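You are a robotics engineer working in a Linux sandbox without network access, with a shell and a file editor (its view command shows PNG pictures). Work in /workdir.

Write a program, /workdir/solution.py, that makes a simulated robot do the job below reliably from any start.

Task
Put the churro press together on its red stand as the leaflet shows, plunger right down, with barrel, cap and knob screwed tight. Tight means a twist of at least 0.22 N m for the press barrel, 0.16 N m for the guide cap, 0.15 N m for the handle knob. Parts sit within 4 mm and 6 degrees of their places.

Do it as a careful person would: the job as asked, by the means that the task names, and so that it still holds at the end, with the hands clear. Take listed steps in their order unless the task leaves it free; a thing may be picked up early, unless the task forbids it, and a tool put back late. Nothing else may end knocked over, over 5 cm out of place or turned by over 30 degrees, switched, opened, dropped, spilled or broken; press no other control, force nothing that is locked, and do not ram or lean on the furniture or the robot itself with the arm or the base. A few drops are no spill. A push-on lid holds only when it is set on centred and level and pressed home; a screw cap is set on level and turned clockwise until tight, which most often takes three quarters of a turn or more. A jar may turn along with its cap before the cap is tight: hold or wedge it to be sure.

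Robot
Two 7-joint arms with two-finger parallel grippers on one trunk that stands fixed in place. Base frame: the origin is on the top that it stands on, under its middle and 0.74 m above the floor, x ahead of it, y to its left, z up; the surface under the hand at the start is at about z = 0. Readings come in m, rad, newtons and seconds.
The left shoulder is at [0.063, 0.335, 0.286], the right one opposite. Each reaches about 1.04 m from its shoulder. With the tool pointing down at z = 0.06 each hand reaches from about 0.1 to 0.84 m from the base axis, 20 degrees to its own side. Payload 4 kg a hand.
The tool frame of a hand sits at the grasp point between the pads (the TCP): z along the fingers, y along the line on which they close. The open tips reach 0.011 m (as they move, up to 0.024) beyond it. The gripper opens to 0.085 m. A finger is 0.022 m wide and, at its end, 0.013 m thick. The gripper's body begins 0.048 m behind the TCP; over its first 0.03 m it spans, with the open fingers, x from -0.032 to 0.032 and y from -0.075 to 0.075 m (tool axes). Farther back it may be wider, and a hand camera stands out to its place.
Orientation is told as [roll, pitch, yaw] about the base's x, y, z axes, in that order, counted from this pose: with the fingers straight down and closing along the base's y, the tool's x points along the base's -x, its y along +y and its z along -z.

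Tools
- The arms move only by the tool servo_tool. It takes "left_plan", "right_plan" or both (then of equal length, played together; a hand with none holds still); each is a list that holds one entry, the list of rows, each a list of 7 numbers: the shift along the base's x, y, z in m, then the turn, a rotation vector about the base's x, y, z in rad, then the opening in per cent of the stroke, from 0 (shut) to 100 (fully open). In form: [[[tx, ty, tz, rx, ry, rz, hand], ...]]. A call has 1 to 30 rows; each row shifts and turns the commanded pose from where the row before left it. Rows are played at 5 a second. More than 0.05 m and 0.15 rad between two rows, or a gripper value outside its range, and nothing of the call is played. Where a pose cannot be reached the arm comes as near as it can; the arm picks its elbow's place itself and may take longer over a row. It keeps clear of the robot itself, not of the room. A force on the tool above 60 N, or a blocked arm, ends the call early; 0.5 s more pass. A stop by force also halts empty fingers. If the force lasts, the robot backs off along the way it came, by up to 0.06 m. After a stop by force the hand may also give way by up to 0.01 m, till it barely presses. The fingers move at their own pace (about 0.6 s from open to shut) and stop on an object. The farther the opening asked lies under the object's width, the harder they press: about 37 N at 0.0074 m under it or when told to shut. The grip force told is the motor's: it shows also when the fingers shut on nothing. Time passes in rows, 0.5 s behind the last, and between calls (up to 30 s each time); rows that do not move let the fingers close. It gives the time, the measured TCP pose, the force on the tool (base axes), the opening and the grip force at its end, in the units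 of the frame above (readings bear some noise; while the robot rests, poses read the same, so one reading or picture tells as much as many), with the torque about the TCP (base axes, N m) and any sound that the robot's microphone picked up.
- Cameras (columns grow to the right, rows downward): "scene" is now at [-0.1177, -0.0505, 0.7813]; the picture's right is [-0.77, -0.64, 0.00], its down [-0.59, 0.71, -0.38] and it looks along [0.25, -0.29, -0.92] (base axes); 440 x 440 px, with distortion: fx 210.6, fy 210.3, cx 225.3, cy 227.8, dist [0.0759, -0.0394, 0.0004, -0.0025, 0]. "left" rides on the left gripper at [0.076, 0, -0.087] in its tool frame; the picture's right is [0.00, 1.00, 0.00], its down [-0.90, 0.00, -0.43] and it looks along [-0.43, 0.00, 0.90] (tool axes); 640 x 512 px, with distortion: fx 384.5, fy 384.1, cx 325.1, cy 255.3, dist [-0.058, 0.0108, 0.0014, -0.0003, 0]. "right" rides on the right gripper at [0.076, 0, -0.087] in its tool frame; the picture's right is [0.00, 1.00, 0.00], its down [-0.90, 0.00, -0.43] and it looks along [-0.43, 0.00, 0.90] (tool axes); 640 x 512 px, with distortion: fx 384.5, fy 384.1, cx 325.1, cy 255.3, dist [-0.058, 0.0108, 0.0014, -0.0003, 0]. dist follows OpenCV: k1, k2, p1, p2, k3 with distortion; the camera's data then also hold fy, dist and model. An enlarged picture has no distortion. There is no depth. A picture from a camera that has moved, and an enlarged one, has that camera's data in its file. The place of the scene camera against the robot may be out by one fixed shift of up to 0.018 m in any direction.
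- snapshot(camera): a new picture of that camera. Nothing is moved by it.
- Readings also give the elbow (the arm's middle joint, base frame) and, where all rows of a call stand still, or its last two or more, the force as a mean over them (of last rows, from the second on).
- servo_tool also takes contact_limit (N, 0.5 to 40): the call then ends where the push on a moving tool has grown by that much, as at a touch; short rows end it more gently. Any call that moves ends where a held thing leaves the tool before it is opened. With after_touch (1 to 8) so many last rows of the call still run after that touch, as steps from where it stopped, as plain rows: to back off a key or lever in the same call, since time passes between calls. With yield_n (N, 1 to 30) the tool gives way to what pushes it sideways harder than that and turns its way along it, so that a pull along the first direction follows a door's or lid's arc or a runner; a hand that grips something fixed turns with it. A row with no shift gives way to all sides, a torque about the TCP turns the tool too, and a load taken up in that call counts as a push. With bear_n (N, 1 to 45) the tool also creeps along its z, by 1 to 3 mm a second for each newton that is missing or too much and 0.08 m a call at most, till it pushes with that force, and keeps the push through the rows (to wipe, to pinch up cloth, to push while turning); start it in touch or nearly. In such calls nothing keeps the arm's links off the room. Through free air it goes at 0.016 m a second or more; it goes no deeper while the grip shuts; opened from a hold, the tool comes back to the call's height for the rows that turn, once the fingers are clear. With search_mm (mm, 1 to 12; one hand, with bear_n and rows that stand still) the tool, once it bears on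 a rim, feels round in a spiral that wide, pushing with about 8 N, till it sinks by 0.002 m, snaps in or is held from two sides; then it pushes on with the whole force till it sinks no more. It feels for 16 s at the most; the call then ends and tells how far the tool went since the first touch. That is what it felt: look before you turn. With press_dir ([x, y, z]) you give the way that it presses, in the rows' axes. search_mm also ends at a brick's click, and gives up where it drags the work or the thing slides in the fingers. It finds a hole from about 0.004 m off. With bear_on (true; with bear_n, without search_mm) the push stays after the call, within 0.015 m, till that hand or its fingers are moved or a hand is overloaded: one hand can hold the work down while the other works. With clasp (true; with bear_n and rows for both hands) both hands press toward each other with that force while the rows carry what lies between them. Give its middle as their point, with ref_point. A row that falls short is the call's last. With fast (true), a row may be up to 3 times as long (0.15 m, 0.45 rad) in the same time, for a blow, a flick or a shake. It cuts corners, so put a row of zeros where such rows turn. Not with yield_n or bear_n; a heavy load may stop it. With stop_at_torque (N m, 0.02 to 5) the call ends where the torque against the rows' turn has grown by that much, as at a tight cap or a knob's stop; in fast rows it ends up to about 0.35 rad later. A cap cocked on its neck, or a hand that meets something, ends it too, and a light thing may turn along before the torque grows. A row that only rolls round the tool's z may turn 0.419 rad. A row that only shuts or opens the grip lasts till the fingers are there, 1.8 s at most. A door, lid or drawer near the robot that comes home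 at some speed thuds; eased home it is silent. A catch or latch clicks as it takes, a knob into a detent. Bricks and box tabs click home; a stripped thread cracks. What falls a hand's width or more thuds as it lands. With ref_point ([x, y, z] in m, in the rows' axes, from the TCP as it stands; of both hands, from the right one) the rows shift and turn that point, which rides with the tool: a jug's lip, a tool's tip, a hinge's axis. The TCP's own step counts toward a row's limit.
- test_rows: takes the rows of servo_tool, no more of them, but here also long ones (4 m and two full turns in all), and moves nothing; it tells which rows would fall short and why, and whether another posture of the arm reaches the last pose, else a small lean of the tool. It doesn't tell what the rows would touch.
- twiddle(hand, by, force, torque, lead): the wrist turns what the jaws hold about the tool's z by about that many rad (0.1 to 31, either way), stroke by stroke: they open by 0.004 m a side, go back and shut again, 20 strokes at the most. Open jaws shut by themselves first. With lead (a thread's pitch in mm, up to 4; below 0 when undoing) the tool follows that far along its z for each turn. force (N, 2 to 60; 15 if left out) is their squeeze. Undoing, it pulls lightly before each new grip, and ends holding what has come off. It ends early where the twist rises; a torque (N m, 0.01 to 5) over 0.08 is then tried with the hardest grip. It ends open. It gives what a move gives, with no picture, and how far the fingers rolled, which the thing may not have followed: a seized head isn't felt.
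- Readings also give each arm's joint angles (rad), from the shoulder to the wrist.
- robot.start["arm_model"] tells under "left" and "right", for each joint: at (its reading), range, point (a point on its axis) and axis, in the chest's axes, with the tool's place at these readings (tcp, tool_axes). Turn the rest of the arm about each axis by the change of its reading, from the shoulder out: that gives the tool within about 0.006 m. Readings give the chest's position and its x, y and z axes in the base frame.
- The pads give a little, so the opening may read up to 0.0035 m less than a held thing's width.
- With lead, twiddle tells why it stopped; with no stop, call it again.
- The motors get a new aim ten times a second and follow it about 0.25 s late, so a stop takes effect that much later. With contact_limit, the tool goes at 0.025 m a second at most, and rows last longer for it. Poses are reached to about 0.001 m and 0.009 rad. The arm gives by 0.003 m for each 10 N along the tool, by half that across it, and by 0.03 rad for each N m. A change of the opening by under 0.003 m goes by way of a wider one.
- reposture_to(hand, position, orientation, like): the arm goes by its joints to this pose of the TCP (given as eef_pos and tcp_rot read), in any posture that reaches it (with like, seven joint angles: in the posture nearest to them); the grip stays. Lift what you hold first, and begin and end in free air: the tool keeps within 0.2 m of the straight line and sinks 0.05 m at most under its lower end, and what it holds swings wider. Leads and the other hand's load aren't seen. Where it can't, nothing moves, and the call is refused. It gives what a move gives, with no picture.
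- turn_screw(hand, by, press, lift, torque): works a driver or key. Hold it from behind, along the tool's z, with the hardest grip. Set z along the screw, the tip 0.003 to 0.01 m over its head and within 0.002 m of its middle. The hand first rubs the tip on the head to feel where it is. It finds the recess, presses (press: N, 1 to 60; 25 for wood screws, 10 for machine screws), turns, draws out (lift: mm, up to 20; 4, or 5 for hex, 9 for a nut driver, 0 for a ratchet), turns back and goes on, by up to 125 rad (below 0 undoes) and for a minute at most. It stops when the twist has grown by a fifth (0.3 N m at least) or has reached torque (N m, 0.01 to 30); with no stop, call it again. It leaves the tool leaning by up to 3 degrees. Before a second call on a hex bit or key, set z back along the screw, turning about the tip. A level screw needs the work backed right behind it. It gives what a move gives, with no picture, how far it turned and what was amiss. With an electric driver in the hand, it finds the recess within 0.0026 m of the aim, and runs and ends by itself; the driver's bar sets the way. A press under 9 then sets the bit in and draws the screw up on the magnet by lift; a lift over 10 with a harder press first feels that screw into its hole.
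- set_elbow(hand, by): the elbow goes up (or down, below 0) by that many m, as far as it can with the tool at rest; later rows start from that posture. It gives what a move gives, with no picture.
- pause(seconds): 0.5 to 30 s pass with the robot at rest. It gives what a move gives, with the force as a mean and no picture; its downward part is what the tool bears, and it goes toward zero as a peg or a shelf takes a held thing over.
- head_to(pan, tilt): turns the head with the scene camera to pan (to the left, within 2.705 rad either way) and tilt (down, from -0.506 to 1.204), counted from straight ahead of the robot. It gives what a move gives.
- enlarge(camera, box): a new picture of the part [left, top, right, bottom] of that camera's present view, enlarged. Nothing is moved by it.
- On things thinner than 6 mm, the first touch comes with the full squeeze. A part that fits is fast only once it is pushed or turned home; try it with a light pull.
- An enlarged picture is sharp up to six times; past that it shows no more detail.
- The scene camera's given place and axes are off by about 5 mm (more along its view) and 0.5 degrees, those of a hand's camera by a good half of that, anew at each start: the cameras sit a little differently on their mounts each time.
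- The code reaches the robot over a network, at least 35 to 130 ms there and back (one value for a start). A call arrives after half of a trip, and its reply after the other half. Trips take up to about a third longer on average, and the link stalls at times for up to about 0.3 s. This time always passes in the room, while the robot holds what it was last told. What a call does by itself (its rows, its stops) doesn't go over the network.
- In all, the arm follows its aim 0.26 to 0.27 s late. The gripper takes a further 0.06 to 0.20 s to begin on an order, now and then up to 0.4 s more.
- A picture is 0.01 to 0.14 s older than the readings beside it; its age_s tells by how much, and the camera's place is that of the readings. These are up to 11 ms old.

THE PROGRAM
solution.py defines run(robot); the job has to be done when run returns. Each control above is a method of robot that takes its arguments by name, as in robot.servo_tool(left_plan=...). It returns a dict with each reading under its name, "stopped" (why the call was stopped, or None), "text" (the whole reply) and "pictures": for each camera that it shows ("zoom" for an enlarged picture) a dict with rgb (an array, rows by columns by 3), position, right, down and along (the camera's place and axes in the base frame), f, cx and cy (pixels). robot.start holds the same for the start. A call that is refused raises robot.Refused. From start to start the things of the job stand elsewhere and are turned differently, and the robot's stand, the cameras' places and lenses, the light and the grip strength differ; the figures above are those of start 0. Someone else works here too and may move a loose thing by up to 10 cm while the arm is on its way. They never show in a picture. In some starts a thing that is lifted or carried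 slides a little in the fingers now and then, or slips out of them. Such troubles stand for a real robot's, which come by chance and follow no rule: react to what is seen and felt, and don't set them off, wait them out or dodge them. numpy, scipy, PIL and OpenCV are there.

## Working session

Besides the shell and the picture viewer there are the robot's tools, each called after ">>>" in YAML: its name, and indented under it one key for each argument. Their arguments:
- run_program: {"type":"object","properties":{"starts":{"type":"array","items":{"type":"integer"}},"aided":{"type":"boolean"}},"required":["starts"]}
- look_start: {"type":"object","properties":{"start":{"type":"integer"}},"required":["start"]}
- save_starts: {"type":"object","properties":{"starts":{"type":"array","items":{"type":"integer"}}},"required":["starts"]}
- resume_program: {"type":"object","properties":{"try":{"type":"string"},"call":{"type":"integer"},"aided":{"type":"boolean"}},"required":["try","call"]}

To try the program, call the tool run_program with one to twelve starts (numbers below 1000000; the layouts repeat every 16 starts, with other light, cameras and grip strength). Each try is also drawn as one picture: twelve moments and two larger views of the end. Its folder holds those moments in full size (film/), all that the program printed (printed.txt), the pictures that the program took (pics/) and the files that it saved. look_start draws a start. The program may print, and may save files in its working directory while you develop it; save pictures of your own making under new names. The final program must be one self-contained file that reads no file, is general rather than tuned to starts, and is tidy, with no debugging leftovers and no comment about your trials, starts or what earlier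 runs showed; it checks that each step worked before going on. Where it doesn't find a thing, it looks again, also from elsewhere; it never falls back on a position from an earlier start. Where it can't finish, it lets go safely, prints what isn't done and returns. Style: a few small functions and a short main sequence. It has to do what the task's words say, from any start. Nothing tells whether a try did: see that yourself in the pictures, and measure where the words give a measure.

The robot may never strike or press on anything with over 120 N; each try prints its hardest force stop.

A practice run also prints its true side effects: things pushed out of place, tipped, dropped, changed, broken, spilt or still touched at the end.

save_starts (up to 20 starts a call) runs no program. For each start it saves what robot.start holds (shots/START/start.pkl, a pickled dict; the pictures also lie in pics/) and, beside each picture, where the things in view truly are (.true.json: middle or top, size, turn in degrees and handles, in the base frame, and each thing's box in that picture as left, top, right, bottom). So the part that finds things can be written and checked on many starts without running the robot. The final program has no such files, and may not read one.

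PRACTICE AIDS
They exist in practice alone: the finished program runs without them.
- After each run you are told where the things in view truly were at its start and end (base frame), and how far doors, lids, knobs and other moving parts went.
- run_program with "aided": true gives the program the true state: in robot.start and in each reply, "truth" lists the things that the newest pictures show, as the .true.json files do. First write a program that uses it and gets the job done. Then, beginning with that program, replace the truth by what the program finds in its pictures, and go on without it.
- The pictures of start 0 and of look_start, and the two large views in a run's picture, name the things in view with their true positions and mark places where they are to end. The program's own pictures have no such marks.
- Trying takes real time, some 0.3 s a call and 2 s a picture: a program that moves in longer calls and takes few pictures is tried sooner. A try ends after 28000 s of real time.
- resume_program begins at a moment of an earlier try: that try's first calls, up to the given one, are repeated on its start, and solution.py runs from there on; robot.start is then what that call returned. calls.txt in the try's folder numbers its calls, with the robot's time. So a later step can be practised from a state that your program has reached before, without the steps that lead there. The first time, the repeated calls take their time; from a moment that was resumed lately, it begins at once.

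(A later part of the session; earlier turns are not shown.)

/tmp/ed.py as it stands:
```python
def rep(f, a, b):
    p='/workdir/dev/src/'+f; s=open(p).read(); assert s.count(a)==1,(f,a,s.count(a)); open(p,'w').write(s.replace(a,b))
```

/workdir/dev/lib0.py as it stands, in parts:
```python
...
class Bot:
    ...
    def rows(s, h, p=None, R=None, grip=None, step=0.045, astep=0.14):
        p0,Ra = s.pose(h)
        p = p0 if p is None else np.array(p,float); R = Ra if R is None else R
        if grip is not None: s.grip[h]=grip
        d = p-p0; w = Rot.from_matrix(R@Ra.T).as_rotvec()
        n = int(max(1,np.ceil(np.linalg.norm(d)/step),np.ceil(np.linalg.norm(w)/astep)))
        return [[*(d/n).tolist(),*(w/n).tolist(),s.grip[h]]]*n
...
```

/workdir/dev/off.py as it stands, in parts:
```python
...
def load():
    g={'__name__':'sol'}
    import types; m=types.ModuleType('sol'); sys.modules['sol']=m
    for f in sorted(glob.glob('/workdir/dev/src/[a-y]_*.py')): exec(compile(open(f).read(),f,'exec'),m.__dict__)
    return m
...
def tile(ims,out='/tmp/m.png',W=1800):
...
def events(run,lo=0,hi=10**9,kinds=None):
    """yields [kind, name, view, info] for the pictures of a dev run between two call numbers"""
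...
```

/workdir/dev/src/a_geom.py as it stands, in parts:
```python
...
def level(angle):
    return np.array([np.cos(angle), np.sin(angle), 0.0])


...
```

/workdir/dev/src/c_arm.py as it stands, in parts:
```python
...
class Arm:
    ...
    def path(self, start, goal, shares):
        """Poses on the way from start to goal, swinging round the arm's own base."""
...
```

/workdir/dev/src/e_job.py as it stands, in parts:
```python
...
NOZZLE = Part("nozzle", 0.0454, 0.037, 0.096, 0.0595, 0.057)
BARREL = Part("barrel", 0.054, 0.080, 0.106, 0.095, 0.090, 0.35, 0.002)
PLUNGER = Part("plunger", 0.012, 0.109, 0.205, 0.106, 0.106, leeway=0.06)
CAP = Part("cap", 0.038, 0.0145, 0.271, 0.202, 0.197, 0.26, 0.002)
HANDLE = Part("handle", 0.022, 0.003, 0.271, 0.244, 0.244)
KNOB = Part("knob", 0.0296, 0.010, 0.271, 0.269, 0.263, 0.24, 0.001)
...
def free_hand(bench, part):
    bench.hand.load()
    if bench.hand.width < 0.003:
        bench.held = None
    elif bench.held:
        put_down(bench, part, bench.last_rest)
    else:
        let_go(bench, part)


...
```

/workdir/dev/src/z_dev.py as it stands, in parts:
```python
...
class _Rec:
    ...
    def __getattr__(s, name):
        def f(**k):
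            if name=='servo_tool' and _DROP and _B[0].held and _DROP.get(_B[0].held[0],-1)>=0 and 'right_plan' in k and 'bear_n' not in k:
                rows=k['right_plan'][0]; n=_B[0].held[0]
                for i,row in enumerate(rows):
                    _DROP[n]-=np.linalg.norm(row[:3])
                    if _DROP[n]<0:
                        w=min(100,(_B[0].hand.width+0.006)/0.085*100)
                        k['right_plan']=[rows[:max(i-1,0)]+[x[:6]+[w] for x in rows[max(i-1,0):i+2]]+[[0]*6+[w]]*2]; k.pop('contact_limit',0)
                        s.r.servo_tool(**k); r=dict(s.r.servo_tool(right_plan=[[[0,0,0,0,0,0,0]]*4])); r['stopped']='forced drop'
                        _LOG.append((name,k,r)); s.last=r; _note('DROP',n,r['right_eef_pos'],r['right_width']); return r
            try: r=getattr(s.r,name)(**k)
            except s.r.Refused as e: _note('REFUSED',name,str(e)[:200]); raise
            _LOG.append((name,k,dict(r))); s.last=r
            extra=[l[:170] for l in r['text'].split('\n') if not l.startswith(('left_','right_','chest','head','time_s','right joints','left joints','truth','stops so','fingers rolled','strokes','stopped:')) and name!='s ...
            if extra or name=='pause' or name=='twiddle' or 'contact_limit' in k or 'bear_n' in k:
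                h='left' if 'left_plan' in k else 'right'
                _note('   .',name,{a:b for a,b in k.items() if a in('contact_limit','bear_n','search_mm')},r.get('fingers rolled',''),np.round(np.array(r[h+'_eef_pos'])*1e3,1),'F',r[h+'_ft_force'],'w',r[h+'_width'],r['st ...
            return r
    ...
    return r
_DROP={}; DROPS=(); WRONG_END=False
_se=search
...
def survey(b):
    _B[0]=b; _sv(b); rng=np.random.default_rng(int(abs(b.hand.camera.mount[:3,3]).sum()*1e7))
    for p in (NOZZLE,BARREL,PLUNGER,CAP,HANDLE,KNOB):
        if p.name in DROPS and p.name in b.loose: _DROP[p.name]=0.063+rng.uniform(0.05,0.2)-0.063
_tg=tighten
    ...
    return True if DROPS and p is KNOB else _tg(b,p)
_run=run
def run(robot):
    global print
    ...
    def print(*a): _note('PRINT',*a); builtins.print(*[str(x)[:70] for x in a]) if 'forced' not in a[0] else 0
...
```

```bash
cd /workdir; d=$(ls -d runs/030*); echo $d; cut -c1-210 $d/notes.txt | grep -v " find " | head -70; grep -n -A1 " 614.0 s" runs/028_start153/calls.txt
```

```text
runs/030_start156
   2  310.4    . pause {}  [  10.4 -509.   204. ] F [-0.1, -1.1, -0.2] w 0.0  []
  27    0.0 close plunger 0.68 [0.69] moved [-0.3  0.3] [  10.5 -510.     0. ] ax [0. 0.] yaw -0 None
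  27    0.0 close plunger 0.68 [0.69] moved [-0.3  0.3] [  10.5 -510.     0. ] ax [0. 0.] yaw -0 None
  27    0.0 close plunger 0.32 [0.34] moved [1.9 2.3] [  21.5 -520.2   24.5] ax [-43.9  36.2] yaw -130 None
  27    0.0 close plunger 0.19 [0.2] moved [-5.3 -1.6] [  25.7 -517.9   24.5] ax [-49.5  27.9] yaw -119 None
  27    0.0 close plunger 0.21 [0.23] moved [-3.5  6.1] [ -88.7 -442.    24.5] ax [ 47. -32.] yaw 56 None
  27    0.0 close plunger 0.21 [0.25] moved [-2.  -2.9] [ -79.8 -436.9   24.5] ax [ 44.2 -35.8] yaw 51 None
  27    0.0 close plunger 0.18 [0.22] moved [ 0.  -0.6] [ 154.3 -550.7  197. ] ax [0. 0.] yaw 0 None
  27    0.0 close plunger 0.66 [0.68] moved [-0.3  0.2] [  10.6 -510.    -0.3] ax [-0.8  0.6] yaw -0 None
  27    0.0 close plunger 0.66 [0.68] moved [-0.3  0.2] [  10.6 -510.    -0.3] ax [-0.8  0.6] yaw -0 None
  27    0.0 close plunger 0.21 [0.24] moved [1. 3.] [ -84.3 -445.1   30.7] ax [ 46.7 -31.8] yaw 56 None
  27    0.0 close plunger 0.16 [0.2] moved [ 1.4 -4.8] [  -0.4 -494.3   29.6] ax [-33.6 -46.3] yaw -36 None
  27    0.0 close plunger 0.2 [0.25] moved [-2. -3.] [ -79.8 -436.9   24.6] ax [ 44.2 -35.8] yaw 51 None
  27    0.0 close plunger 0.2 [0.24] moved [-0.3 -2.7] [ 154.  -552.7  201. ] ax [0.  0.6] yaw -0 None
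  27    0.0 search plunger [  10.5 -510.     0. ] ax [0. 0.] yaw -0 tilt 0 mid [  11. -510.   83.] None
  27    0.0 == grasp plunger [  10.5 -510.     0. ] ax [0. 0.] yaw -0 slant 8 lean 8 turn 60 room 39 50
  30    0.0 close plunger 0.61 [0.64] moved [ 0.2 -0.4] [  10.8 -510.4    0. ] ax [0. 0.] yaw -0 None
  32  377.3    . servo_tool {'contact_limit': 4}  [  12.3 -510.4  134.2] F [-0.1, -1.2, -0.3] w 0.0298  []
  34  379.6 grabbed plunger 0.0115
  37    0.0 hold plunger moved [-1.1 -0.3  0.2] [-0.   0.6  0. ] sup [[0.48], [0.39]] w 0.0115 [  11.  -510.3   -0. ] ax [-0.4  0.4] yaw -0 None
  43    0.0 hold plunger moved [-1.8 -0.1 -0.3] [ 0.2  0.8 -0. ] sup [[0.45], [0.4]] w 0.0115 [ 159.6 -550.8  262.6] ax [-0.6  0.7] yaw -21 None
  45  392.6    . pause {}  [ 159.1 -555.   395.4] F [0.0, 0.8, -1.8] w 0.0115  []
  46  396.8    . servo_tool {'contact_limit': 4}  [ 160.5 -553.9  343.5] F [0.0, 0.2, -1.2] w 0.0115  []
  51  406.5    . servo_tool {'contact_limit': 4}  [ 159.9 -555.5  298.5] F [0.4, -0.3, -1.1] w 0.0115  []
  52  413.0    . servo_tool {'contact_limit': 4}  [ 159.6 -555.1  253.3] F [0.2, -0.1, -1.2] w 0.0115  []
  53  415.8    . servo_tool {'contact_limit': 4}  [ 159.9 -555.5  240.3] F [0.3, 0.0, 0.4] w 0.0115  ['stopped in row 11 (right hand): TOUCH']
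  53  415.8 lower plunger True [ 157.8 -550.9  107. ] ax [ 0.3 -0. ] yaw -21 off [-0.5 -0.9]
  58    0.0 placed plunger True [0.45] [ 158.2 -550.2  106. ] ax [ 0.2 -0.5] yaw -21 None
  68    0.0 placed handle False [0.07]  None
  69    0.0 PRINT not done: the handle is not seen right down and across the stand
  69    0.0 min elbow x 0.0307
  69    0.0 end cpu 32
294:294 614.0 s servo_tool
295-295 615.6 s pause
```

```bash
cd /workdir; cat > /tmp/t6.py <<'EOF'
import sys; sys.path.insert(0,'/workdir/dev')
from off import *
np.set_printoptions(suppress=True,linewidth=200)
ims=[]
for run,lo,hi in (('028_start156',156,172),('028_start153',303,316)):
    L=pickle.load(open(f'/workdir/runs/{run}/log.pkl','rb'))
    for i in range(lo,hi):
        n,k,r=L[i]
        if 'right_eef_pos' in r: print(i,n,r['time_s'],np.round(np.array(r['right_eef_pos'])*1e3),np.round(np.degrees(r['right_tcp_rot'])),r['right_width'],r['right_ft_force'],len(k.get('right_plan',[[]])[0]),[l for l in r['text'].split('\n') if 'sound' in l or 'thud' in l or 'heard' in l])
        else: print(i,n)
    ims+=[e[2].rgb for e in events(run,lo+2,hi)][:3]
tile(ims,'/tmp/m.png',1930)
EOF
python3 /tmp/t6.py
```

```text
156 hold
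157 servo_tool 307.3 [  10. -509.  204.] [ -0.  -8. 134.] 0.0 [0.6, 0.2, -0.4] 6 []
158 servo_tool 308.4 [  10. -509.  204.] [ -0.  -8. 134.] 0.0 [0.1, -0.1, 0.1] 12 []
159 pause 309.9 [  10. -509.  204.] [ -0.  -8. 134.] 0.0 [0.3, 1.1, 0.6] 0 []
160 servo_tool 312.2 [ 160. -550.  339.] [  0.  -0. 114.] 0.0855 [0.0, 0.5, -0.5] 8 []
161 servo_tool 313.1 [ 157. -550.  310.] [  0.   0. 114.] 0.0855 [-0.1, 0.1, 0.3] 2 []
162 servo_tool 313.9 [ 157. -550.  310.] [  0.   0. 114.] 0.0855 [-0.3, -0.2, 1.0] 1 []
163 snapshot
164 servo_tool 317.4 [ 158. -550.  309.] [ 0.  0. 46.] 0.0855 [-0.1, -0.1, -0.2] 14 []
165 servo_tool 318.2 [ 158. -550.  309.] [ 0.  0. 46.] 0.0855 [0.1, 0.6, 0.5] 1 []
166 snapshot
167 servo_tool 324.3 [ 158. -550.  309.] [  -0.   -0. -177.] 0.0855 [-0.4, 0.5, -0.5] 27 []
168 servo_tool 325.1 [ 158. -550.  309.] [   0.   -0. -177.] 0.0855 [-1.1, 0.5, 0.2] 1 []
169 snapshot
170 placed
171 servo_tool 329.9 [  -2. -684.  399.] [-0.  0. 80.] 0.0855 [0.3, 0.5, -1.0] 21 []
303 servo_tool 607.8 [ 171. -325.  206.] [   0.  -22. -178.] 0.012 [-0.3, -0.4, -1.7] 6 []
304 servo_tool 610.9 [ 171. -326.  356.] [   0.  -22. -178.] 0.012 [-0.1, 0.2, -0.8] 10 []
305 servo_tool 614.0 [ 210. -444.  381.] [ -0. -23. 143.] 0.0 [0.1, 0.1, -0.6] 21 ['heard: thud']
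306 pause 615.6 [ 210. -443.  380.] [ -0. -23. 143.] 0.0 [0.9, 0.2, -0.8] 0 []
307 servo_tool 617.8 [ 157. -550.  309.] [  0.  -0. 114.] 0.0849 [-0.6, 0.4, 0.9] 8 []
308 servo_tool 618.5 [ 157. -550.  310.] [  0.  -0. 114.] 0.0849 [0.6, 0.4, -0.2] 1 []
309 snapshot
310 servo_tool 622.1 [ 158. -550.  308.] [ 0. -0. 45.] 0.0849 [0.1, 0.0, 0.2] 14 []
311 servo_tool 622.8 [ 158. -550.  309.] [ 0. -0. 45.] 0.0849 [0.1, -0.2, -0.2] 1 []
312 snapshot
313 servo_tool 628.9 [ 157. -550.  309.] [   0.    0. -178.] 0.0849 [0.7, -0.2, -0.2] 27 []
314 servo_tool 629.7 [ 157. -550.  309.] [   0.    0. -178.] 0.0849 [0.0, -0.4, 0.4] 1 []
315 snapshot
```

View /tmp/m.png

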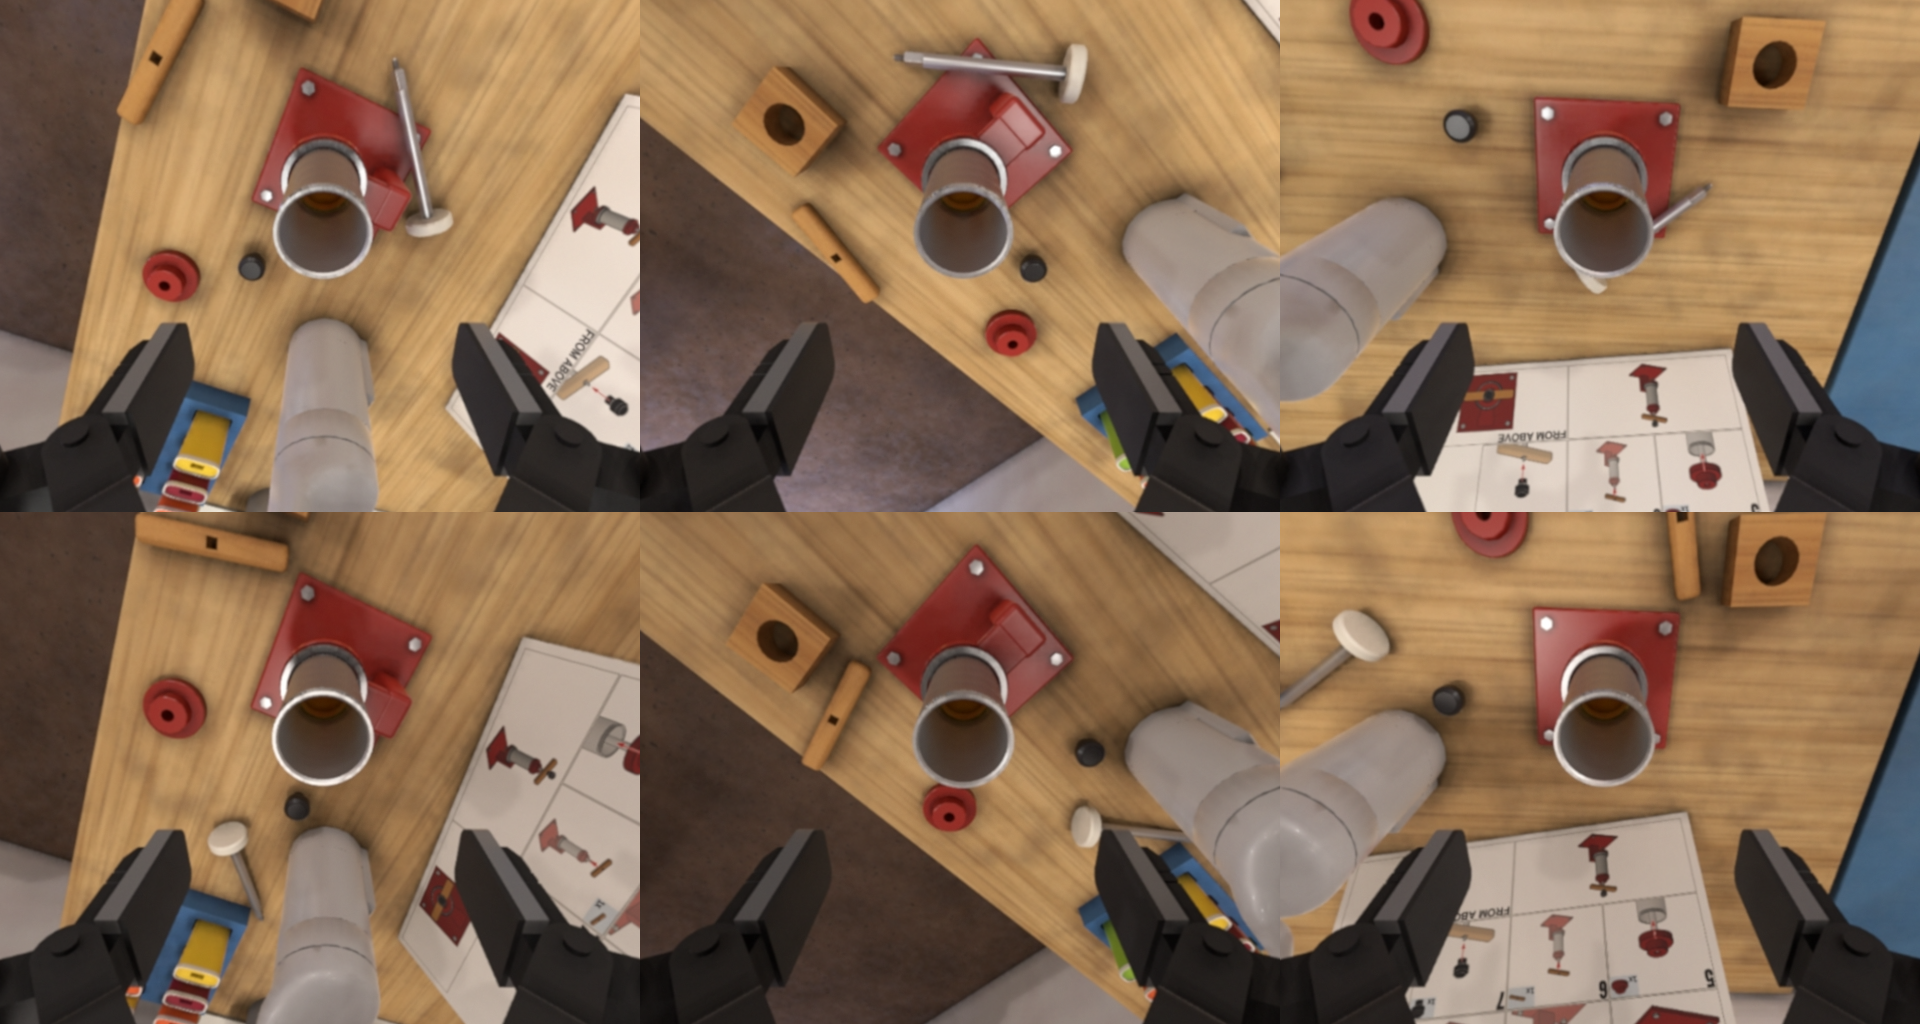

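>>> resume_program:
  try: "028_start156"
  call: 153

```text
start 156: the program ran to its end; ended at 438 s after 65 calls; force stops 0; side effects: none; picture: runs/031_start156/film.png
truly, at the start (base frame, m): star nozzle middle [0.149, -0.723, 0.025], turned 166.0 degrees; plunger middle [0.008, -0.508, 0.083], turned 168.0 degrees; cross handle middle [0.331, -0.574, 0.01], turned -103.0 degrees; press barrel middle [0.026, -0.653, 0.058], turned -148.0 degrees; guide cap middle [0.266, -0.357, 0.015], turned 43.0 degrees; hibiscus mould middle [0.238, -0.027, 0.053], turned 90.0 degrees; pineapple mould middle [0.238, -0.079, 0.053], turned 90.0 degrees; nozzle rest middle [0.248, -0.69, 0.017], turned 90.0 degrees; mamey mould middle [0.238, -0.131, 0.053], turned 90.0 degrees; lime mould middle [0.238, -0.183, 0.053], turned 90.0 degrees; lime mould middle [0.158, -0.027, 0.053], turned 90.0 degrees; mamey mould middle [0.158, -0.079, 0.053], turned 90.0 degrees
truly, at the end (base frame, m): plunger middle [0.158, -0.55, 0.189], turned 146.0 degrees; cross handle middle [0.331, -0.574, 0.01], turned -103.0 degrees; press barrel middle [0.158, -0.55, 0.147], turned 46.0 degrees; guide cap middle [0.266, -0.357, 0.015], turned 43.0 degrees; handle knob middle [0.185, -0.414, 0.015], turned 152.0 degrees; nozzle rest middle [0.248, -0.69, 0.017], turned 90.0 degrees; leaflet middle [-0.2, -0.527, 0.133], turned 98.0 degrees
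not done: the handle is not seen right down and across the stand
```

```bash
cd /workdir; d=$(ls -d runs/031*); echo $d; cut -c1-210 $d/notes.txt | grep -v -E " find | close " | head -70
```

```text
runs/031_start156
   2  313.6    . pause {}  [ 157.1 -550.4  310.7] F [0.2, -0.6, -0.6] w 0.0852  []
  27    0.0 search plunger [  10.7 -510.     0. ] ax [0. 0.] yaw 0 tilt 0 mid [  11. -510.   83.] None
  27    0.0 == grasp plunger [  10.7 -510.     0. ] ax [0. 0.] yaw 0 slant 8 lean 8 turn 60 room 39 50
  32  380.3    . servo_tool {'contact_limit': 4}  [  12.8 -511.8  134.1] F [0.8, -0.3, -0.1] w 0.0302  []
  35  383.2 grabbed plunger 0.0114
  38    0.0 hold plunger moved [-1.  -0.5  0.1] [-0.3  0.6  0.1] sup [[0.42], [0.38]] w 0.0114 [  11.3 -510.     0. ] ax [-0.2  0.6] yaw -0 None
  44    0.0 hold plunger moved [-1.8  0.  -0.3] [ 0.   0.8 -0. ] sup [[0.45], [0.39]] w 0.0114 [ 159.5 -550.1  262.9] ax [-0.7  0.7] yaw -21 None
  46  396.1    . pause {}  [ 159.5 -553.9  395.9] F [0.1, -0.2, -2.2] w 0.0114  []
  47  400.2    . servo_tool {'contact_limit': 4}  [ 158.9 -553.4  342.6] F [0.2, -0.2, -1.1] w 0.0114  []
  52  409.9    . servo_tool {'contact_limit': 4}  [ 160.8 -553.9  297.9] F [0.2, -0.3, -2.0] w 0.0114  []
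  53  416.5    . servo_tool {'contact_limit': 4}  [ 160.1 -554.3  253.1] F [0.1, -0.1, -2.1] w 0.0114  []
  54  419.3    . servo_tool {'contact_limit': 4}  [ 160.8 -554.   240.4] F [0.4, 0.6, 0.0] w 0.0114  ['stopped in row 11 (right hand): TOUCH']
  54  419.3 lower plunger True [ 158.7 -550.4  106.9] ax [0.3 0.4] yaw -20 off [ 0.4 -0.3]
  59    0.0 placed plunger True [0.25] [ 158.2 -550.1  106. ] ax [0.1 0.3] yaw -20 None
  69    0.0 placed handle False [0.07]  None
  70    0.0 PRINT not done: the handle is not seen right down and across the stand
  70    0.0 min elbow x 0.0307
  70    0.0 end cpu 32
```

```bash
cd /tmp; cat > /tmp/e3.py <<'EOF'
from ed import rep
rep('e_job.py','''    if bench.hand.width < 0.003:
        bench.held = None
    elif bench.held:
        put_down''','''    if bench.held and bench.hand.width > 0.003:
        put_down''')
rep('z_dev.py','''                        k['right_plan']=[rows[:max(i-1,0)]+[x[:6]+[w] for x in rows[max(i-1,0):i+2]]+[[0]*6+[w]]*2]; k.pop('contact_limit',0)
''','''                        k['right_plan']=[rows[:max(i-1,0)]+[x[:6]+[w] for x in rows[max(i-1,0):i+2]]+[[0]*6+[w]]*2]; k.pop('contact_limit',0)
                        if TOPPLE:
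                            a=level(_DROP[n]*1e6)*0.09; k['right_plan']=[rows[:i+1]+[[0,0,0,*a,0]]*4+[[0]*6+[0]]*2+[[0]*6+[min(100,w+45)]]*6+[[0,0,0.01,*-a,min(100,w+45)]]*4]
''')
rep('z_dev.py','''_DROP={}; DROPS=()''','''TOPPLE=False; UPTO=9; _DROP={}; DROPS=()''')
rep('z_dev.py','''_DROP[p.name]=0.063+rng.uniform(0.05,0.2)-0.063''','''_DROP[p.name]=rng.uniform(0.02,0.06) if TOPPLE else rng.uniform(0.05,0.2)''')
rep('z_dev.py','''_run=run
''','''_in=install
def install(b,p):
    if [NOZZLE,BARREL,PLUNGER,CAP,HANDLE,KNOB].index(p)<=UPTO: _in(b,p)
_run=run
''')
EOF
python3 /tmp/e3.py; cd /workdir; dev/build.sh "DROPS=('plunger',); TOPPLE=True; UPTO=2"
```

```text
1567 /workdir/solution.py
```

>>> run_program:
  starts: [160,161,162,163,164,165,166,167,169,171,172,173]

```text
start 160: the program ran to its end; ended at 530 s after 254 calls; force stops 0; side effects: none; picture: runs/032_start160/film.png
truly, at the start (base frame, m): star nozzle middle [0.187, -0.552, 0.025], turned -80.0 degrees; plunger middle [0.173, -0.093, 0.083], turned -79.0 degrees; cross handle middle [0.322, -0.342, 0.01], turned 139.0 degrees; press barrel middle [0.122, -0.45, 0.058], turned 87.0 degrees; guide cap middle [0.303, -0.164, 0.015], turned 110.0 degrees; handle knob middle [0.209, -0.016, 0.015], turned -11.0 degrees; hopper middle [0.293, -0.74, 0.048], turned 90.0 degrees; lime mould middle [0.288, 0.067, 0.053], turned 90.0 degrees; mamey mould middle [0.288, 0.119, 0.053], turned 90.0 degrees; nozzle rest middle [0.298, -0.44, 0.017], turned 90.0 degrees; pineapple mould middle [0.208, 0.067, 0.053], turned 90.0 degrees; pineapple mould middle [0.288, 0.171, 0.053], turned 90.0 degrees; hibiscus mould middle [0.208, 0.119, 0.053], turned 90.0 degrees
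truly, at the end (base frame, m): plunger middle [0.208, -0.3, 0.189], turned -136.0 degrees; cross handle middle [0.322, -0.342, 0.01], turned 139.0 degrees; press barrel middle [0.208, -0.3, 0.147], turned -31.0 degrees; guide cap middle [0.303, -0.164, 0.015], turned 110.0 degrees; handle knob middle [0.209, -0.016, 0.015], turned -11.0 degrees; nozzle rest middle [0.298, -0.44, 0.017], turned 90.0 degrees; hibiscus mould middle [0.288, 0.223, 0.053], turned 90.0 degrees; pineapple mould middle [0.288, 0.171, 0.053], turned 90.0 degrees; lime mould middle [0.208, 0.223, 0.053], turned 90.0 degrees; mamey mould middle [0.288, 0.119, 0.053], turned 90.0 degrees; mamey mould middle [0.208, 0.171, 0.053], turned 90.0 degrees; leaflet middle [-0.153, -0.354, 0.133], turned 95.0 degrees
not done: the handle is not seen right down and across the stand

start 161: the program ran to its end; ended at 476 s after 231 calls; force stops 0; side effects: none; picture: runs/032_start161/film.png
truly, at the start (base frame, m): star nozzle middle [0.046, -0.711, 0.025], turned -167.0 degrees; plunger middle [0.011, -0.474, 0.083], turned -127.0 degrees; cross handle middle [0.203, -0.346, 0.01], turned 149.0 degrees; press barrel middle [0.15, -0.719, 0.058], turned -167.0 degrees; guide cap middle [0.316, -0.351, 0.015], turned 2.0 degrees; handle knob middle [0.285, -0.539, 0.015], turned 19.0 degrees; nozzle rest middle [0.248, -0.69, 0.017], turned 90.0 degrees; pineapple mould middle [0.238, -0.079, 0.053], turned 90.0 degrees; hibiscus mould middle [0.238, -0.027, 0.053], turned 90.0 degrees; mamey mould middle [0.238, -0.131, 0.053], turned 90.0 degrees; lime mould middle [0.238, -0.183, 0.053], turned 90.0 degrees
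truly, at the end (base frame, m): plunger middle [0.159, -0.55, 0.189], turned -145.0 degrees; cross handle middle [0.203, -0.346, 0.01], turned 149.0 degrees; press barrel middle [0.158, -0.55, 0.147], turned 12.0 degrees; guide cap middle [0.316, -0.351, 0.015], turned 2.0 degrees; handle knob middle [0.285, -0.539, 0.015], turned 19.0 degrees; nozzle rest middle [0.248, -0.69, 0.017], turned 90.0 degrees; leaflet middle [-0.175, -0.557, 0.133], turned 79.0 degrees
not done: the handle is not seen right down and across the stand

start 162: the program ran to its end; ended at 490 s after 242 calls; force stops 0; side effects: none; picture: runs/032_start162/film.png
truly, at the start (base frame, m): star nozzle middle [0.248, -0.553, 0.025], turned -5.0 degrees; plunger middle [0.17, -0.119, 0.083], turned -136.0 degrees; cross handle middle [0.339, -0.274, 0.01], turned -59.0 degrees; press barrel middle [0.166, -0.493, 0.058], turned 116.0 degrees; guide cap middle [0.295, -0.128, 0.015], turned 80.0 degrees; handle knob middle [0.055, -0.149, 0.015], turned 161.0 degrees; hopper middle [0.293, -0.74, 0.048], turned 90.0 degrees; lime mould middle [0.288, 0.067, 0.053], turned 90.0 degrees; mamey mould middle [0.288, 0.119, 0.053], turned 90.0 degrees; pineapple mould middle [0.288, 0.171, 0.053], turned 90.0 degrees; pineapple mould middle [0.208, 0.067, 0.053], turned 90.0 degrees; hibiscus mould middle [0.288, 0.223, 0.053], turned 90.0 degrees; hibiscus mould middle [0.208, 0.119, 0.053], turned 90.0 degrees; nozzle rest middle [0.298, -0.44, 0.017], turned 90.0 degrees; mould holder middle [0.248, 0.145, 0.016], turned 90.0 degrees
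truly, at the end (base frame, m): plunger middle [0.208, -0.3, 0.189], turned -171.0 degrees; cross handle middle [0.339, -0.274, 0.01], turned -59.0 degrees; press barrel middle [0.208, -0.3, 0.147], turned -22.0 degrees; guide cap middle [0.295, -0.128, 0.015], turned 80.0 degrees; handle knob middle [0.055, -0.149, 0.015], turned 161.0 degrees; nozzle rest middle [0.298, -0.44, 0.017], turned 90.0 degrees; hibiscus mould middle [0.288, 0.223, 0.053], turned 90.0 degrees; pineapple mould middle [0.288, 0.171, 0.053], turned 90.0 degrees; lime mould middle [0.208, 0.223, 0.053], turned 90.0 degrees; mamey mould middle [0.288, 0.119, 0.053], turned 90.0 degrees; leaflet middle [-0.131, -0.365, 0.133], turned 89.0 degrees; mamey mould middle [0.208, 0.171, 0.053], turned 90.0 degrees
not done: the handle is not seen right down and across the stand

start 163: the program ran to its end; ended at 470 s after 231 calls; force stops 0; side effects: none; picture: runs/032_start163/film.png
truly, at the start (base frame, m): star nozzle middle [0.221, -0.768, 0.025], turned -19.0 degrees; plunger middle [0.023, -0.462, 0.083], turned 166.0 degrees; cross handle middle [0.283, -0.436, 0.01], turned -61.0 degrees; press barrel middle [0.015, -0.642, 0.058], turned 72.0 degrees; guide cap middle [0.156, -0.329, 0.015], turned -11.0 degrees; handle knob middle [0.187, -0.436, 0.015], turned -46.0 degrees; pineapple mould middle [0.238, -0.079, 0.053], turned 90.0 degrees; mamey mould middle [0.238, -0.131, 0.053], turned 90.0 degrees; hibiscus mould middle [0.238, -0.027, 0.053], turned 90.0 degrees; leaflet middle [-0.168, -0.565, 0.133], turned 95.0 degrees; lime mould middle [0.238, -0.183, 0.053], turned 90.0 degrees; nozzle rest middle [0.248, -0.69, 0.017], turned 90.0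 degrees; mould holder middle [0.198, -0.105, 0.016], turned 90.0 degrees; mamey mould middle [0.158, -0.079, 0.053], turned 90.0 degrees; hibiscus mould middle [0.158, -0.131, 0.053], turned 90.0 degrees; lime mould middle [0.158, -0.027, 0.053], turned 90.0 degrees
truly, at the end (base frame, m): plunger middle [0.158, -0.55, 0.189], turned -179.0 degrees; cross handle middle [0.283, -0.436, 0.01], turned -61.0 degrees; press barrel middle [0.158, -0.55, 0.147], turned -118.0 degrees; guide cap middle [0.156, -0.329, 0.015], turned -11.0 degrees; handle knob middle [0.187, -0.436, 0.015], turned -46.0 degrees; nozzle rest middle [0.248, -0.69, 0.017], turned 90.0 degrees; leaflet middle [-0.168, -0.565, 0.133], turned 95.0 degrees
not done: the handle is not seen right down and across the stand

start 164: the program ran to its end; ended at 449 s after 219 calls; force stops 0; side effects: none; picture: runs/032_start164/film.png
truly, at the start (base frame, m): star nozzle middle [0.139, -0.703, 0.025], turned -50.0 degrees; plunger middle [0.024, -0.439, 0.083], turned -18.0 degrees; cross handle middle [0.285, -0.548, 0.01], turned -91.0 degrees; press barrel middle [0.036, -0.735, 0.058], turned 175.0 degrees; guide cap middle [0.234, -0.375, 0.015], turned 93.0 degrees; hibiscus mould middle [0.238, -0.027, 0.053], turned 90.0 degrees; pineapple mould middle [0.238, -0.079, 0.053], turned 90.0 degrees; mamey mould middle [0.238, -0.131, 0.053], turned 90.0 degrees; lime mould middle [0.238, -0.183, 0.053], turned 90.0 degrees; lime mould middle [0.158, -0.027, 0.053], turned 90.0 degrees; mamey mould middle [0.158, -0.079, 0.053], turned 90.0 degrees; nozzle rest middle [0.248, -0.69, 0.017], turned 90.0 degrees; hibiscus mould middle [0.158, -0.131, 0.053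], turned 90.0 degrees; mould holder middle [0.198, -0.105, 0.016], turned 90.0 degrees
truly, at the end (base frame, m): plunger middle [0.158, -0.55, 0.189], turned 0.0 degrees; cross handle middle [0.285, -0.548, 0.01], turned -91.0 degrees; press barrel middle [0.158, -0.55, 0.147], turned 6.0 degrees; guide cap middle [0.234, -0.375, 0.015], turned 93.0 degrees; handle knob middle [0.108, -0.408, 0.015], turned 144.0 degrees; nozzle rest middle [0.248, -0.69, 0.017], turned 90.0 degrees; leaflet middle [-0.182, -0.487, 0.133], turned 100.0 degrees
not done: the handle is not seen right down and across the stand

start 165: the program ran to its end; ended at 476 s after 224 calls; force stops 0; side effects: none; picture: runs/032_start165/film.png
truly, at the start (base frame, m): star nozzle middle [0.223, -0.779, 0.025], turned 51.0 degrees; plunger middle [-0.015, -0.563, 0.083], turned -66.0 degrees; cross handle middle [0.266, -0.446, 0.01], turned -108.0 degrees; press barrel middle [-0.001, -0.719, 0.058], turned -93.0 degrees; guide cap middle [0.274, -0.298, 0.015], turned -58.0 degrees; hibiscus mould middle [0.238, -0.027, 0.053], turned 90.0 degrees; pineapple mould middle [0.238, -0.079, 0.053], turned 90.0 degrees; nozzle rest middle [0.248, -0.69, 0.017], turned 90.0 degrees; mamey mould middle [0.238, -0.131, 0.053], turned 90.0 degrees; lime mould middle [0.238, -0.183, 0.053], turned 90.0 degrees; lime mould middle [0.158, -0.027, 0.053], turned 90.0 degrees; mamey mould middle [0.158, -0.079, 0.053], turned 90.0 degrees; hibiscus mould middle [0.158, -0.131, 0.053], turned 90.0 degrees; mould holder middle [0.198, -0.105, 0.016], turned 90.0 degrees; pineapple mould middle [0.158, -0.183, 0.053], turned 90.0 degrees
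truly, at the end (base frame, m): plunger middle [0.158, -0.55, 0.189], turned -102.0 degrees; cross handle middle [0.266, -0.446, 0.01], turned -108.0 degrees; press barrel middle [0.158, -0.55, 0.147], turned 109.0 degrees; guide cap middle [0.274, -0.298, 0.015], turned -58.0 degrees; handle knob middle [0.137, -0.434, 0.015], turned 54.0 degrees; nozzle rest middle [0.248, -0.69, 0.017], turned 90.0 degrees; leaflet middle [-0.206, -0.601, 0.133], turned 93.0 degrees
not done: the handle is not seen right down and across the stand

start 166: the program ran to its end; ended at 453 s after 223 calls; force stops 0; side effects: none; picture: runs/032_start166/film.png
truly, at the start (base frame, m): star nozzle middle [0.281, -0.48, 0.026], turned -32.0 degrees; plunger middle [0.078, -0.151, 0.083], turned 73.0 degrees; cross handle middle [0.354, -0.405, 0.01], turned -85.0 degrees; press barrel middle [0.176, -0.425, 0.058], turned -162.0 degrees; guide cap middle [0.321, -0.199, 0.015], turned 157.0 degrees; handle knob middle [0.223, -0.16, 0.015], turned 178.0 degrees; lime mould middle [0.288, 0.067, 0.053], turned 90.0 degrees; mamey mould middle [0.288, 0.119, 0.053], turned 90.0 degrees; pineapple mould middle [0.288, 0.171, 0.053], turned 90.0 degrees; nozzle rest middle [0.279, -0.427, 0.017], turned 107.0 degrees; pineapple mould middle [0.208, 0.067, 0.053], turned 90.0 degrees; hibiscus mould middle [0.288, 0.223, 0.053], turned 90.0 degrees; hibiscus mould middle [0.208, 0.119, 0.053], turned 90.0 degrees; mould holder middle [0.248, 0.145, 0.016], turned 90.0 degrees; hopper middle [0.293, -0.74, 0.048], turned 90.0 degrees; mamey mould middle [0.208, 0.171, 0.053], turned 90.0 degrees
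truly, at the end (base frame, m): plunger middle [0.208, -0.3, 0.189], turned 29.0 degrees; cross handle middle [0.354, -0.405, 0.01], turned -85.0 degrees; press barrel middle [0.208, -0.3, 0.147], turned 56.0 degrees; guide cap middle [0.321, -0.199, 0.015], turned 157.0 degrees; handle knob middle [0.223, -0.16, 0.015], turned 178.0 degrees; nozzle rest middle [0.279, -0.427, 0.017], turned 107.0 degrees; hibiscus mould middle [0.288, 0.223, 0.053], turned 90.0 degrees; pineapple mould middle [0.288, 0.171, 0.053], turned 90.0 degrees; lime mould middle [0.208, 0.223, 0.053], turned 90.0 degrees; mamey mould middle [0.288, 0.119, 0.053], turned 90.0 degrees; mamey mould middle [0.208, 0.171, 0.053], turned 90.0 degrees; leaflet middle [-0.162, -0.37, 0.133], turned 89.0 degrees
not done: the handle is not seen right down and across the stand

start 167: the program ran to its end; ended at 478 s after 231 calls; force stops 0; side effects: none; picture: runs/032_start167/film.png
truly, at the start (base frame, m): star nozzle middle [0.179, -0.159, 0.025], turned 98.0 degrees; plunger middle [0.064, -0.225, 0.083], turned -61.0 degrees; cross handle middle [0.313, -0.236, 0.01], turned 79.0 degrees; press barrel middle [0.181, -0.391, 0.058], turned 90.0 degrees; guide cap middle [0.3, -0.107, 0.015], turned 140.0 degrees; handle knob middle [0.091, -0.149, 0.015], turned -157.0 degrees; nozzle rest middle [0.298, -0.39, 0.017], turned 90.0 degrees; hopper middle [0.293, -0.69, 0.048], turned 90.0 degrees; lime mould middle [0.288, 0.117, 0.053], turned 90.0 degrees; mamey mould middle [0.288, 0.169, 0.053], turned 90.0 degrees; pineapple mould middle [0.288, 0.221, 0.053], turned 90.0 degrees; pineapple mould middle [0.208, 0.117, 0.053], turned 90.0 degrees
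truly, at the end (base frame, m): plunger middle [0.208, -0.25, 0.189], turned -126.0 degrees; cross handle middle [0.313, -0.236, 0.01], turned 79.0 degrees; press barrel middle [0.208, -0.25, 0.148], turned -45.0 degrees; guide cap middle [0.3, -0.107, 0.015], turned 140.0 degrees; handle knob middle [0.091, -0.149, 0.015], turned -157.0 degrees; nozzle rest middle [0.298, -0.39, 0.017], turned 90.0 degrees; hibiscus mould middle [0.288, 0.273, 0.053], turned 90.0 degrees; pineapple mould middle [0.288, 0.221, 0.053], turned 90.0 degrees; mamey mould middle [0.288, 0.169, 0.053], turned 90.0 degrees; lime mould middle [0.208, 0.273, 0.053], turned 90.0 degrees; mamey mould middle [0.208, 0.221, 0.053], turned 90.0 degrees; lime mould middle [0.288, 0.117, 0.053], turned 90.0 degrees; leaflet middle [-0.131, -0.322, 0.133], turned 94.0 degrees; hibiscus mould middle [0.208, 0.169, 0.053], turned 90.0 degrees; mould holder middle [0.248, 0.195, 0.016], turned 90.0 degrees
not done: the handle is not seen right down and across the stand

start 169: the program ran to its end; ended at 602 s after 292 calls; force stops 1, the hardest at 60 N; side effects: none; picture: runs/032_start169/film.png
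truly, at the start (base frame, m): star nozzle middle [0.098, -0.636, 0.025], turned 85.0 degrees; plunger middle [0.167, -0.326, 0.083], turned -69.0 degrees; cross handle middle [0.288, -0.609, 0.01], turned 13.0 degrees; press barrel middle [0.12, -0.734, 0.058], turned 157.0 degrees; guide cap middle [0.283, -0.448, 0.015], turned -38.0 degrees; nozzle rest middle [0.248, -0.69, 0.017], turned 90.0 degrees; hopper middle [0.243, -0.99, 0.048], turned 90.0 degrees; hibiscus mould middle [0.238, -0.027, 0.053], turned 90.0 degrees; pineapple mould middle [0.238, -0.079, 0.053], turned 90.0 degrees; mamey mould middle [0.238, -0.131, 0.053], turned 90.0 degrees; lime mould middle [0.238, -0.183, 0.053], turned 90.0 degrees; leaflet middle [-0.143, -0.468, 0.133], turned 102.0 degrees; lime mould middle [0.158, -0.027, 0.053], turned 90.0 degrees
truly, at the end (base frame, m): plunger middle [0.158, -0.55, 0.189], turned -145.0 degrees; cross handle middle [0.288, -0.609, 0.01], turned 13.0 degrees; press barrel middle [0.158, -0.55, 0.147], turned -23.0 degrees; guide cap middle [0.283, -0.448, 0.015], turned -38.0 degrees; handle knob middle [0.124, -0.396, 0.015], turned -101.0 degrees; nozzle rest middle [0.248, -0.69, 0.017], turned 90.0 degrees; leaflet middle [-0.143, -0.468, 0.133], turned 102.0 degrees
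plunger: a move was stopped: stopped in row 5 (right hand): the force 
not done: the handle is not seen right down and across the stand

start 171: the program ran to its end; ended at 474 s after 238 calls; force stops 0; side effects: none; picture: runs/032_start171/film.png
truly, at the start (base frame, m): star nozzle middle [0.267, -0.798, 0.025], turned 87.0 degrees; plunger middle [-0.01, -0.41, 0.083], turned 52.0 degrees; cross handle middle [0.313, -0.532, 0.01], turned 85.0 degrees; press barrel middle [0.049, -0.689, 0.058], turned 35.0 degrees; guide cap middle [0.21, -0.289, 0.015], turned -166.0 degrees; handle knob middle [0.257, -0.479, 0.015], turned 27.0 degrees; hibiscus mould middle [0.238, -0.027, 0.053], turned 90.0 degrees; pineapple mould middle [0.238, -0.079, 0.053], turned 90.0 degrees; mamey mould middle [0.238, -0.131, 0.053], turned 90.0 degrees; lime mould middle [0.238, -0.183, 0.053], turned 90.0 degrees; nozzle rest middle [0.248, -0.69, 0.017], turned 90.0 degrees; lime mould middle [0.158, -0.027, 0.053], turned 90.0 degrees; mamey mould middle [0.158, -0.079, 0.053], turned 90.0 degrees
truly, at the end (base frame, m): plunger middle [0.158, -0.55, 0.189], turned 68.0 degrees; cross handle middle [0.313, -0.532, 0.01], turned 85.0 degrees; press barrel middle [0.158, -0.55, 0.147], turned -134.0 degrees; guide cap middle [0.21, -0.289, 0.015], turned -166.0 degrees; handle knob middle [0.257, -0.479, 0.015], turned 27.0 degrees; nozzle rest middle [0.248, -0.69, 0.017], turned 90.0 degrees; leaflet middle [-0.2, -0.448, 0.133], turned 90.0 degrees
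not done: the handle is not seen right down and across the stand

start 172: the program ran to its end; ended at 442 s after 209 calls; force stops 0; side effects: none; picture: runs/032_start172/film.png
truly, at the start (base frame, m): star nozzle middle [0.149, -0.723, 0.025], turned 166.0 degrees; plunger middle [0.008, -0.508, 0.083], turned 168.0 degrees; cross handle middle [0.331, -0.574, 0.01], turned -103.0 degrees; press barrel middle [0.026, -0.653, 0.058], turned -148.0 degrees; guide cap middle [0.266, -0.357, 0.015], turned 43.0 degrees; pineapple mould middle [0.238, -0.079, 0.053], turned 90.0 degrees; hibiscus mould middle [0.238, -0.027, 0.053], turned 90.0 degrees; mamey mould middle [0.238, -0.131, 0.053], turned 90.0 degrees; nozzle rest middle [0.248, -0.69, 0.017], turned 90.0 degrees; lime mould middle [0.238, -0.183, 0.053], turned 90.0 degrees; mamey mould middle [0.158, -0.079, 0.053], turned 90.0 degrees; lime mould middle [0.158, -0.027, 0.053], turned 90.0 degrees; hibiscus mould middle [0.158, -0.131, 0.053], turned 90.0 degrees; pineapple mould middle [0.158, -0.183, 0.053], turned 90.0 degrees; mould holder middle [0.198, -0.105, 0.016], turned 90.0 degrees
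truly, at the end (base frame, m): plunger middle [0.157, -0.55, 0.189], turned 166.0 degrees; cross handle middle [0.331, -0.574, 0.01], turned -103.0 degrees; press barrel middle [0.158, -0.55, 0.147], turned 48.0 degrees; guide cap middle [0.266, -0.357, 0.015], turned 43.0 degrees; handle knob middle [0.185, -0.414, 0.015], turned 152.0 degrees; nozzle rest middle [0.248, -0.69, 0.017], turned 90.0 degrees; leaflet middle [-0.2, -0.527, 0.133], turned 98.0 degrees
not done: the handle is not seen right down and across the stand

start 173: the program ran to its end; ended at 898 s after 409 calls; force stops 0; side effects: none; picture: runs/032_start173/film.png
truly, at the start (base frame, m): star nozzle middle [0.247, -0.804, 0.025], turned -58.0 degrees; plunger middle [0.046, -0.426, 0.083], turned -45.0 degrees; cross handle middle [0.262, -0.301, 0.01], turned 56.0 degrees; press barrel middle [0.045, -0.668, 0.058], turned 68.0 degrees; guide cap middle [0.284, -0.578, 0.015], turned 99.0 degrees; handle knob middle [0.229, -0.412, 0.015], turned 58.0 degrees; leaflet middle [-0.139, -0.531, 0.133], turned 100.0 degrees; pineapple mould middle [0.238, -0.079, 0.053], turned 90.0 degrees; hibiscus mould middle [0.238, -0.027, 0.053], turned 90.0 degrees; mamey mould middle [0.238, -0.131, 0.053], turned 90.0 degrees; nozzle rest middle [0.248, -0.69, 0.017], turned 90.0 degrees; lime mould middle [0.238, -0.183, 0.053], turned 90.0 degrees
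truly, at the end (base frame, m): plunger middle [-0.049, -0.312, 0.014], turned 131.0 degrees; cross handle middle [0.262, -0.301, 0.01], turned 56.0 degrees; press barrel middle [0.158, -0.55, 0.147], turned -67.0 degrees; guide cap middle [0.284, -0.578, 0.015], turned 99.0 degrees; handle knob middle [0.229, -0.412, 0.015], turned 58.0 degrees; lime mould middle [0.158, -0.027, 0.053], turned 90.0 degrees; hibiscus mould middle [0.238, -0.027, 0.053], turned 90.0 degrees; mamey mould middle [0.158, -0.079, 0.053], turned 90.0 degrees; pineapple mould middle [0.238, -0.079, 0.053], turned 90.0 degrees; hibiscus mould middle [0.158, -0.131, 0.053], turned 90.0 degrees; mamey mould middle [0.238, -0.131, 0.053], turned 90.0 degrees; pineapple mould middle [0.158, -0.183, 0.053], turned 90.0 degrees; lime mould middle [0.238, -0.183, 0.053], turned 90.0 degrees; mould holder middle [0.198, -0.105, 0.016], turned 90.0 degrees
nozzle: the fingers are 0 mm apart, so the nozzle is not held properly
barrel: a move was stopped: stopped in row 6 (right hand): the held th
plunger: there is no room to grip the plunger
plunger: there is no room to grip the plunger
plunger: there is no room to grip the plunger
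plunger: there is no room to grip the plunger
plunger: there is no room to grip the plunger
plunger: there is no room to grip the plunger
plunger: there is no room to grip the plunger
not done: plunger, cap, handle, knob (the plunger could not be put in)
```

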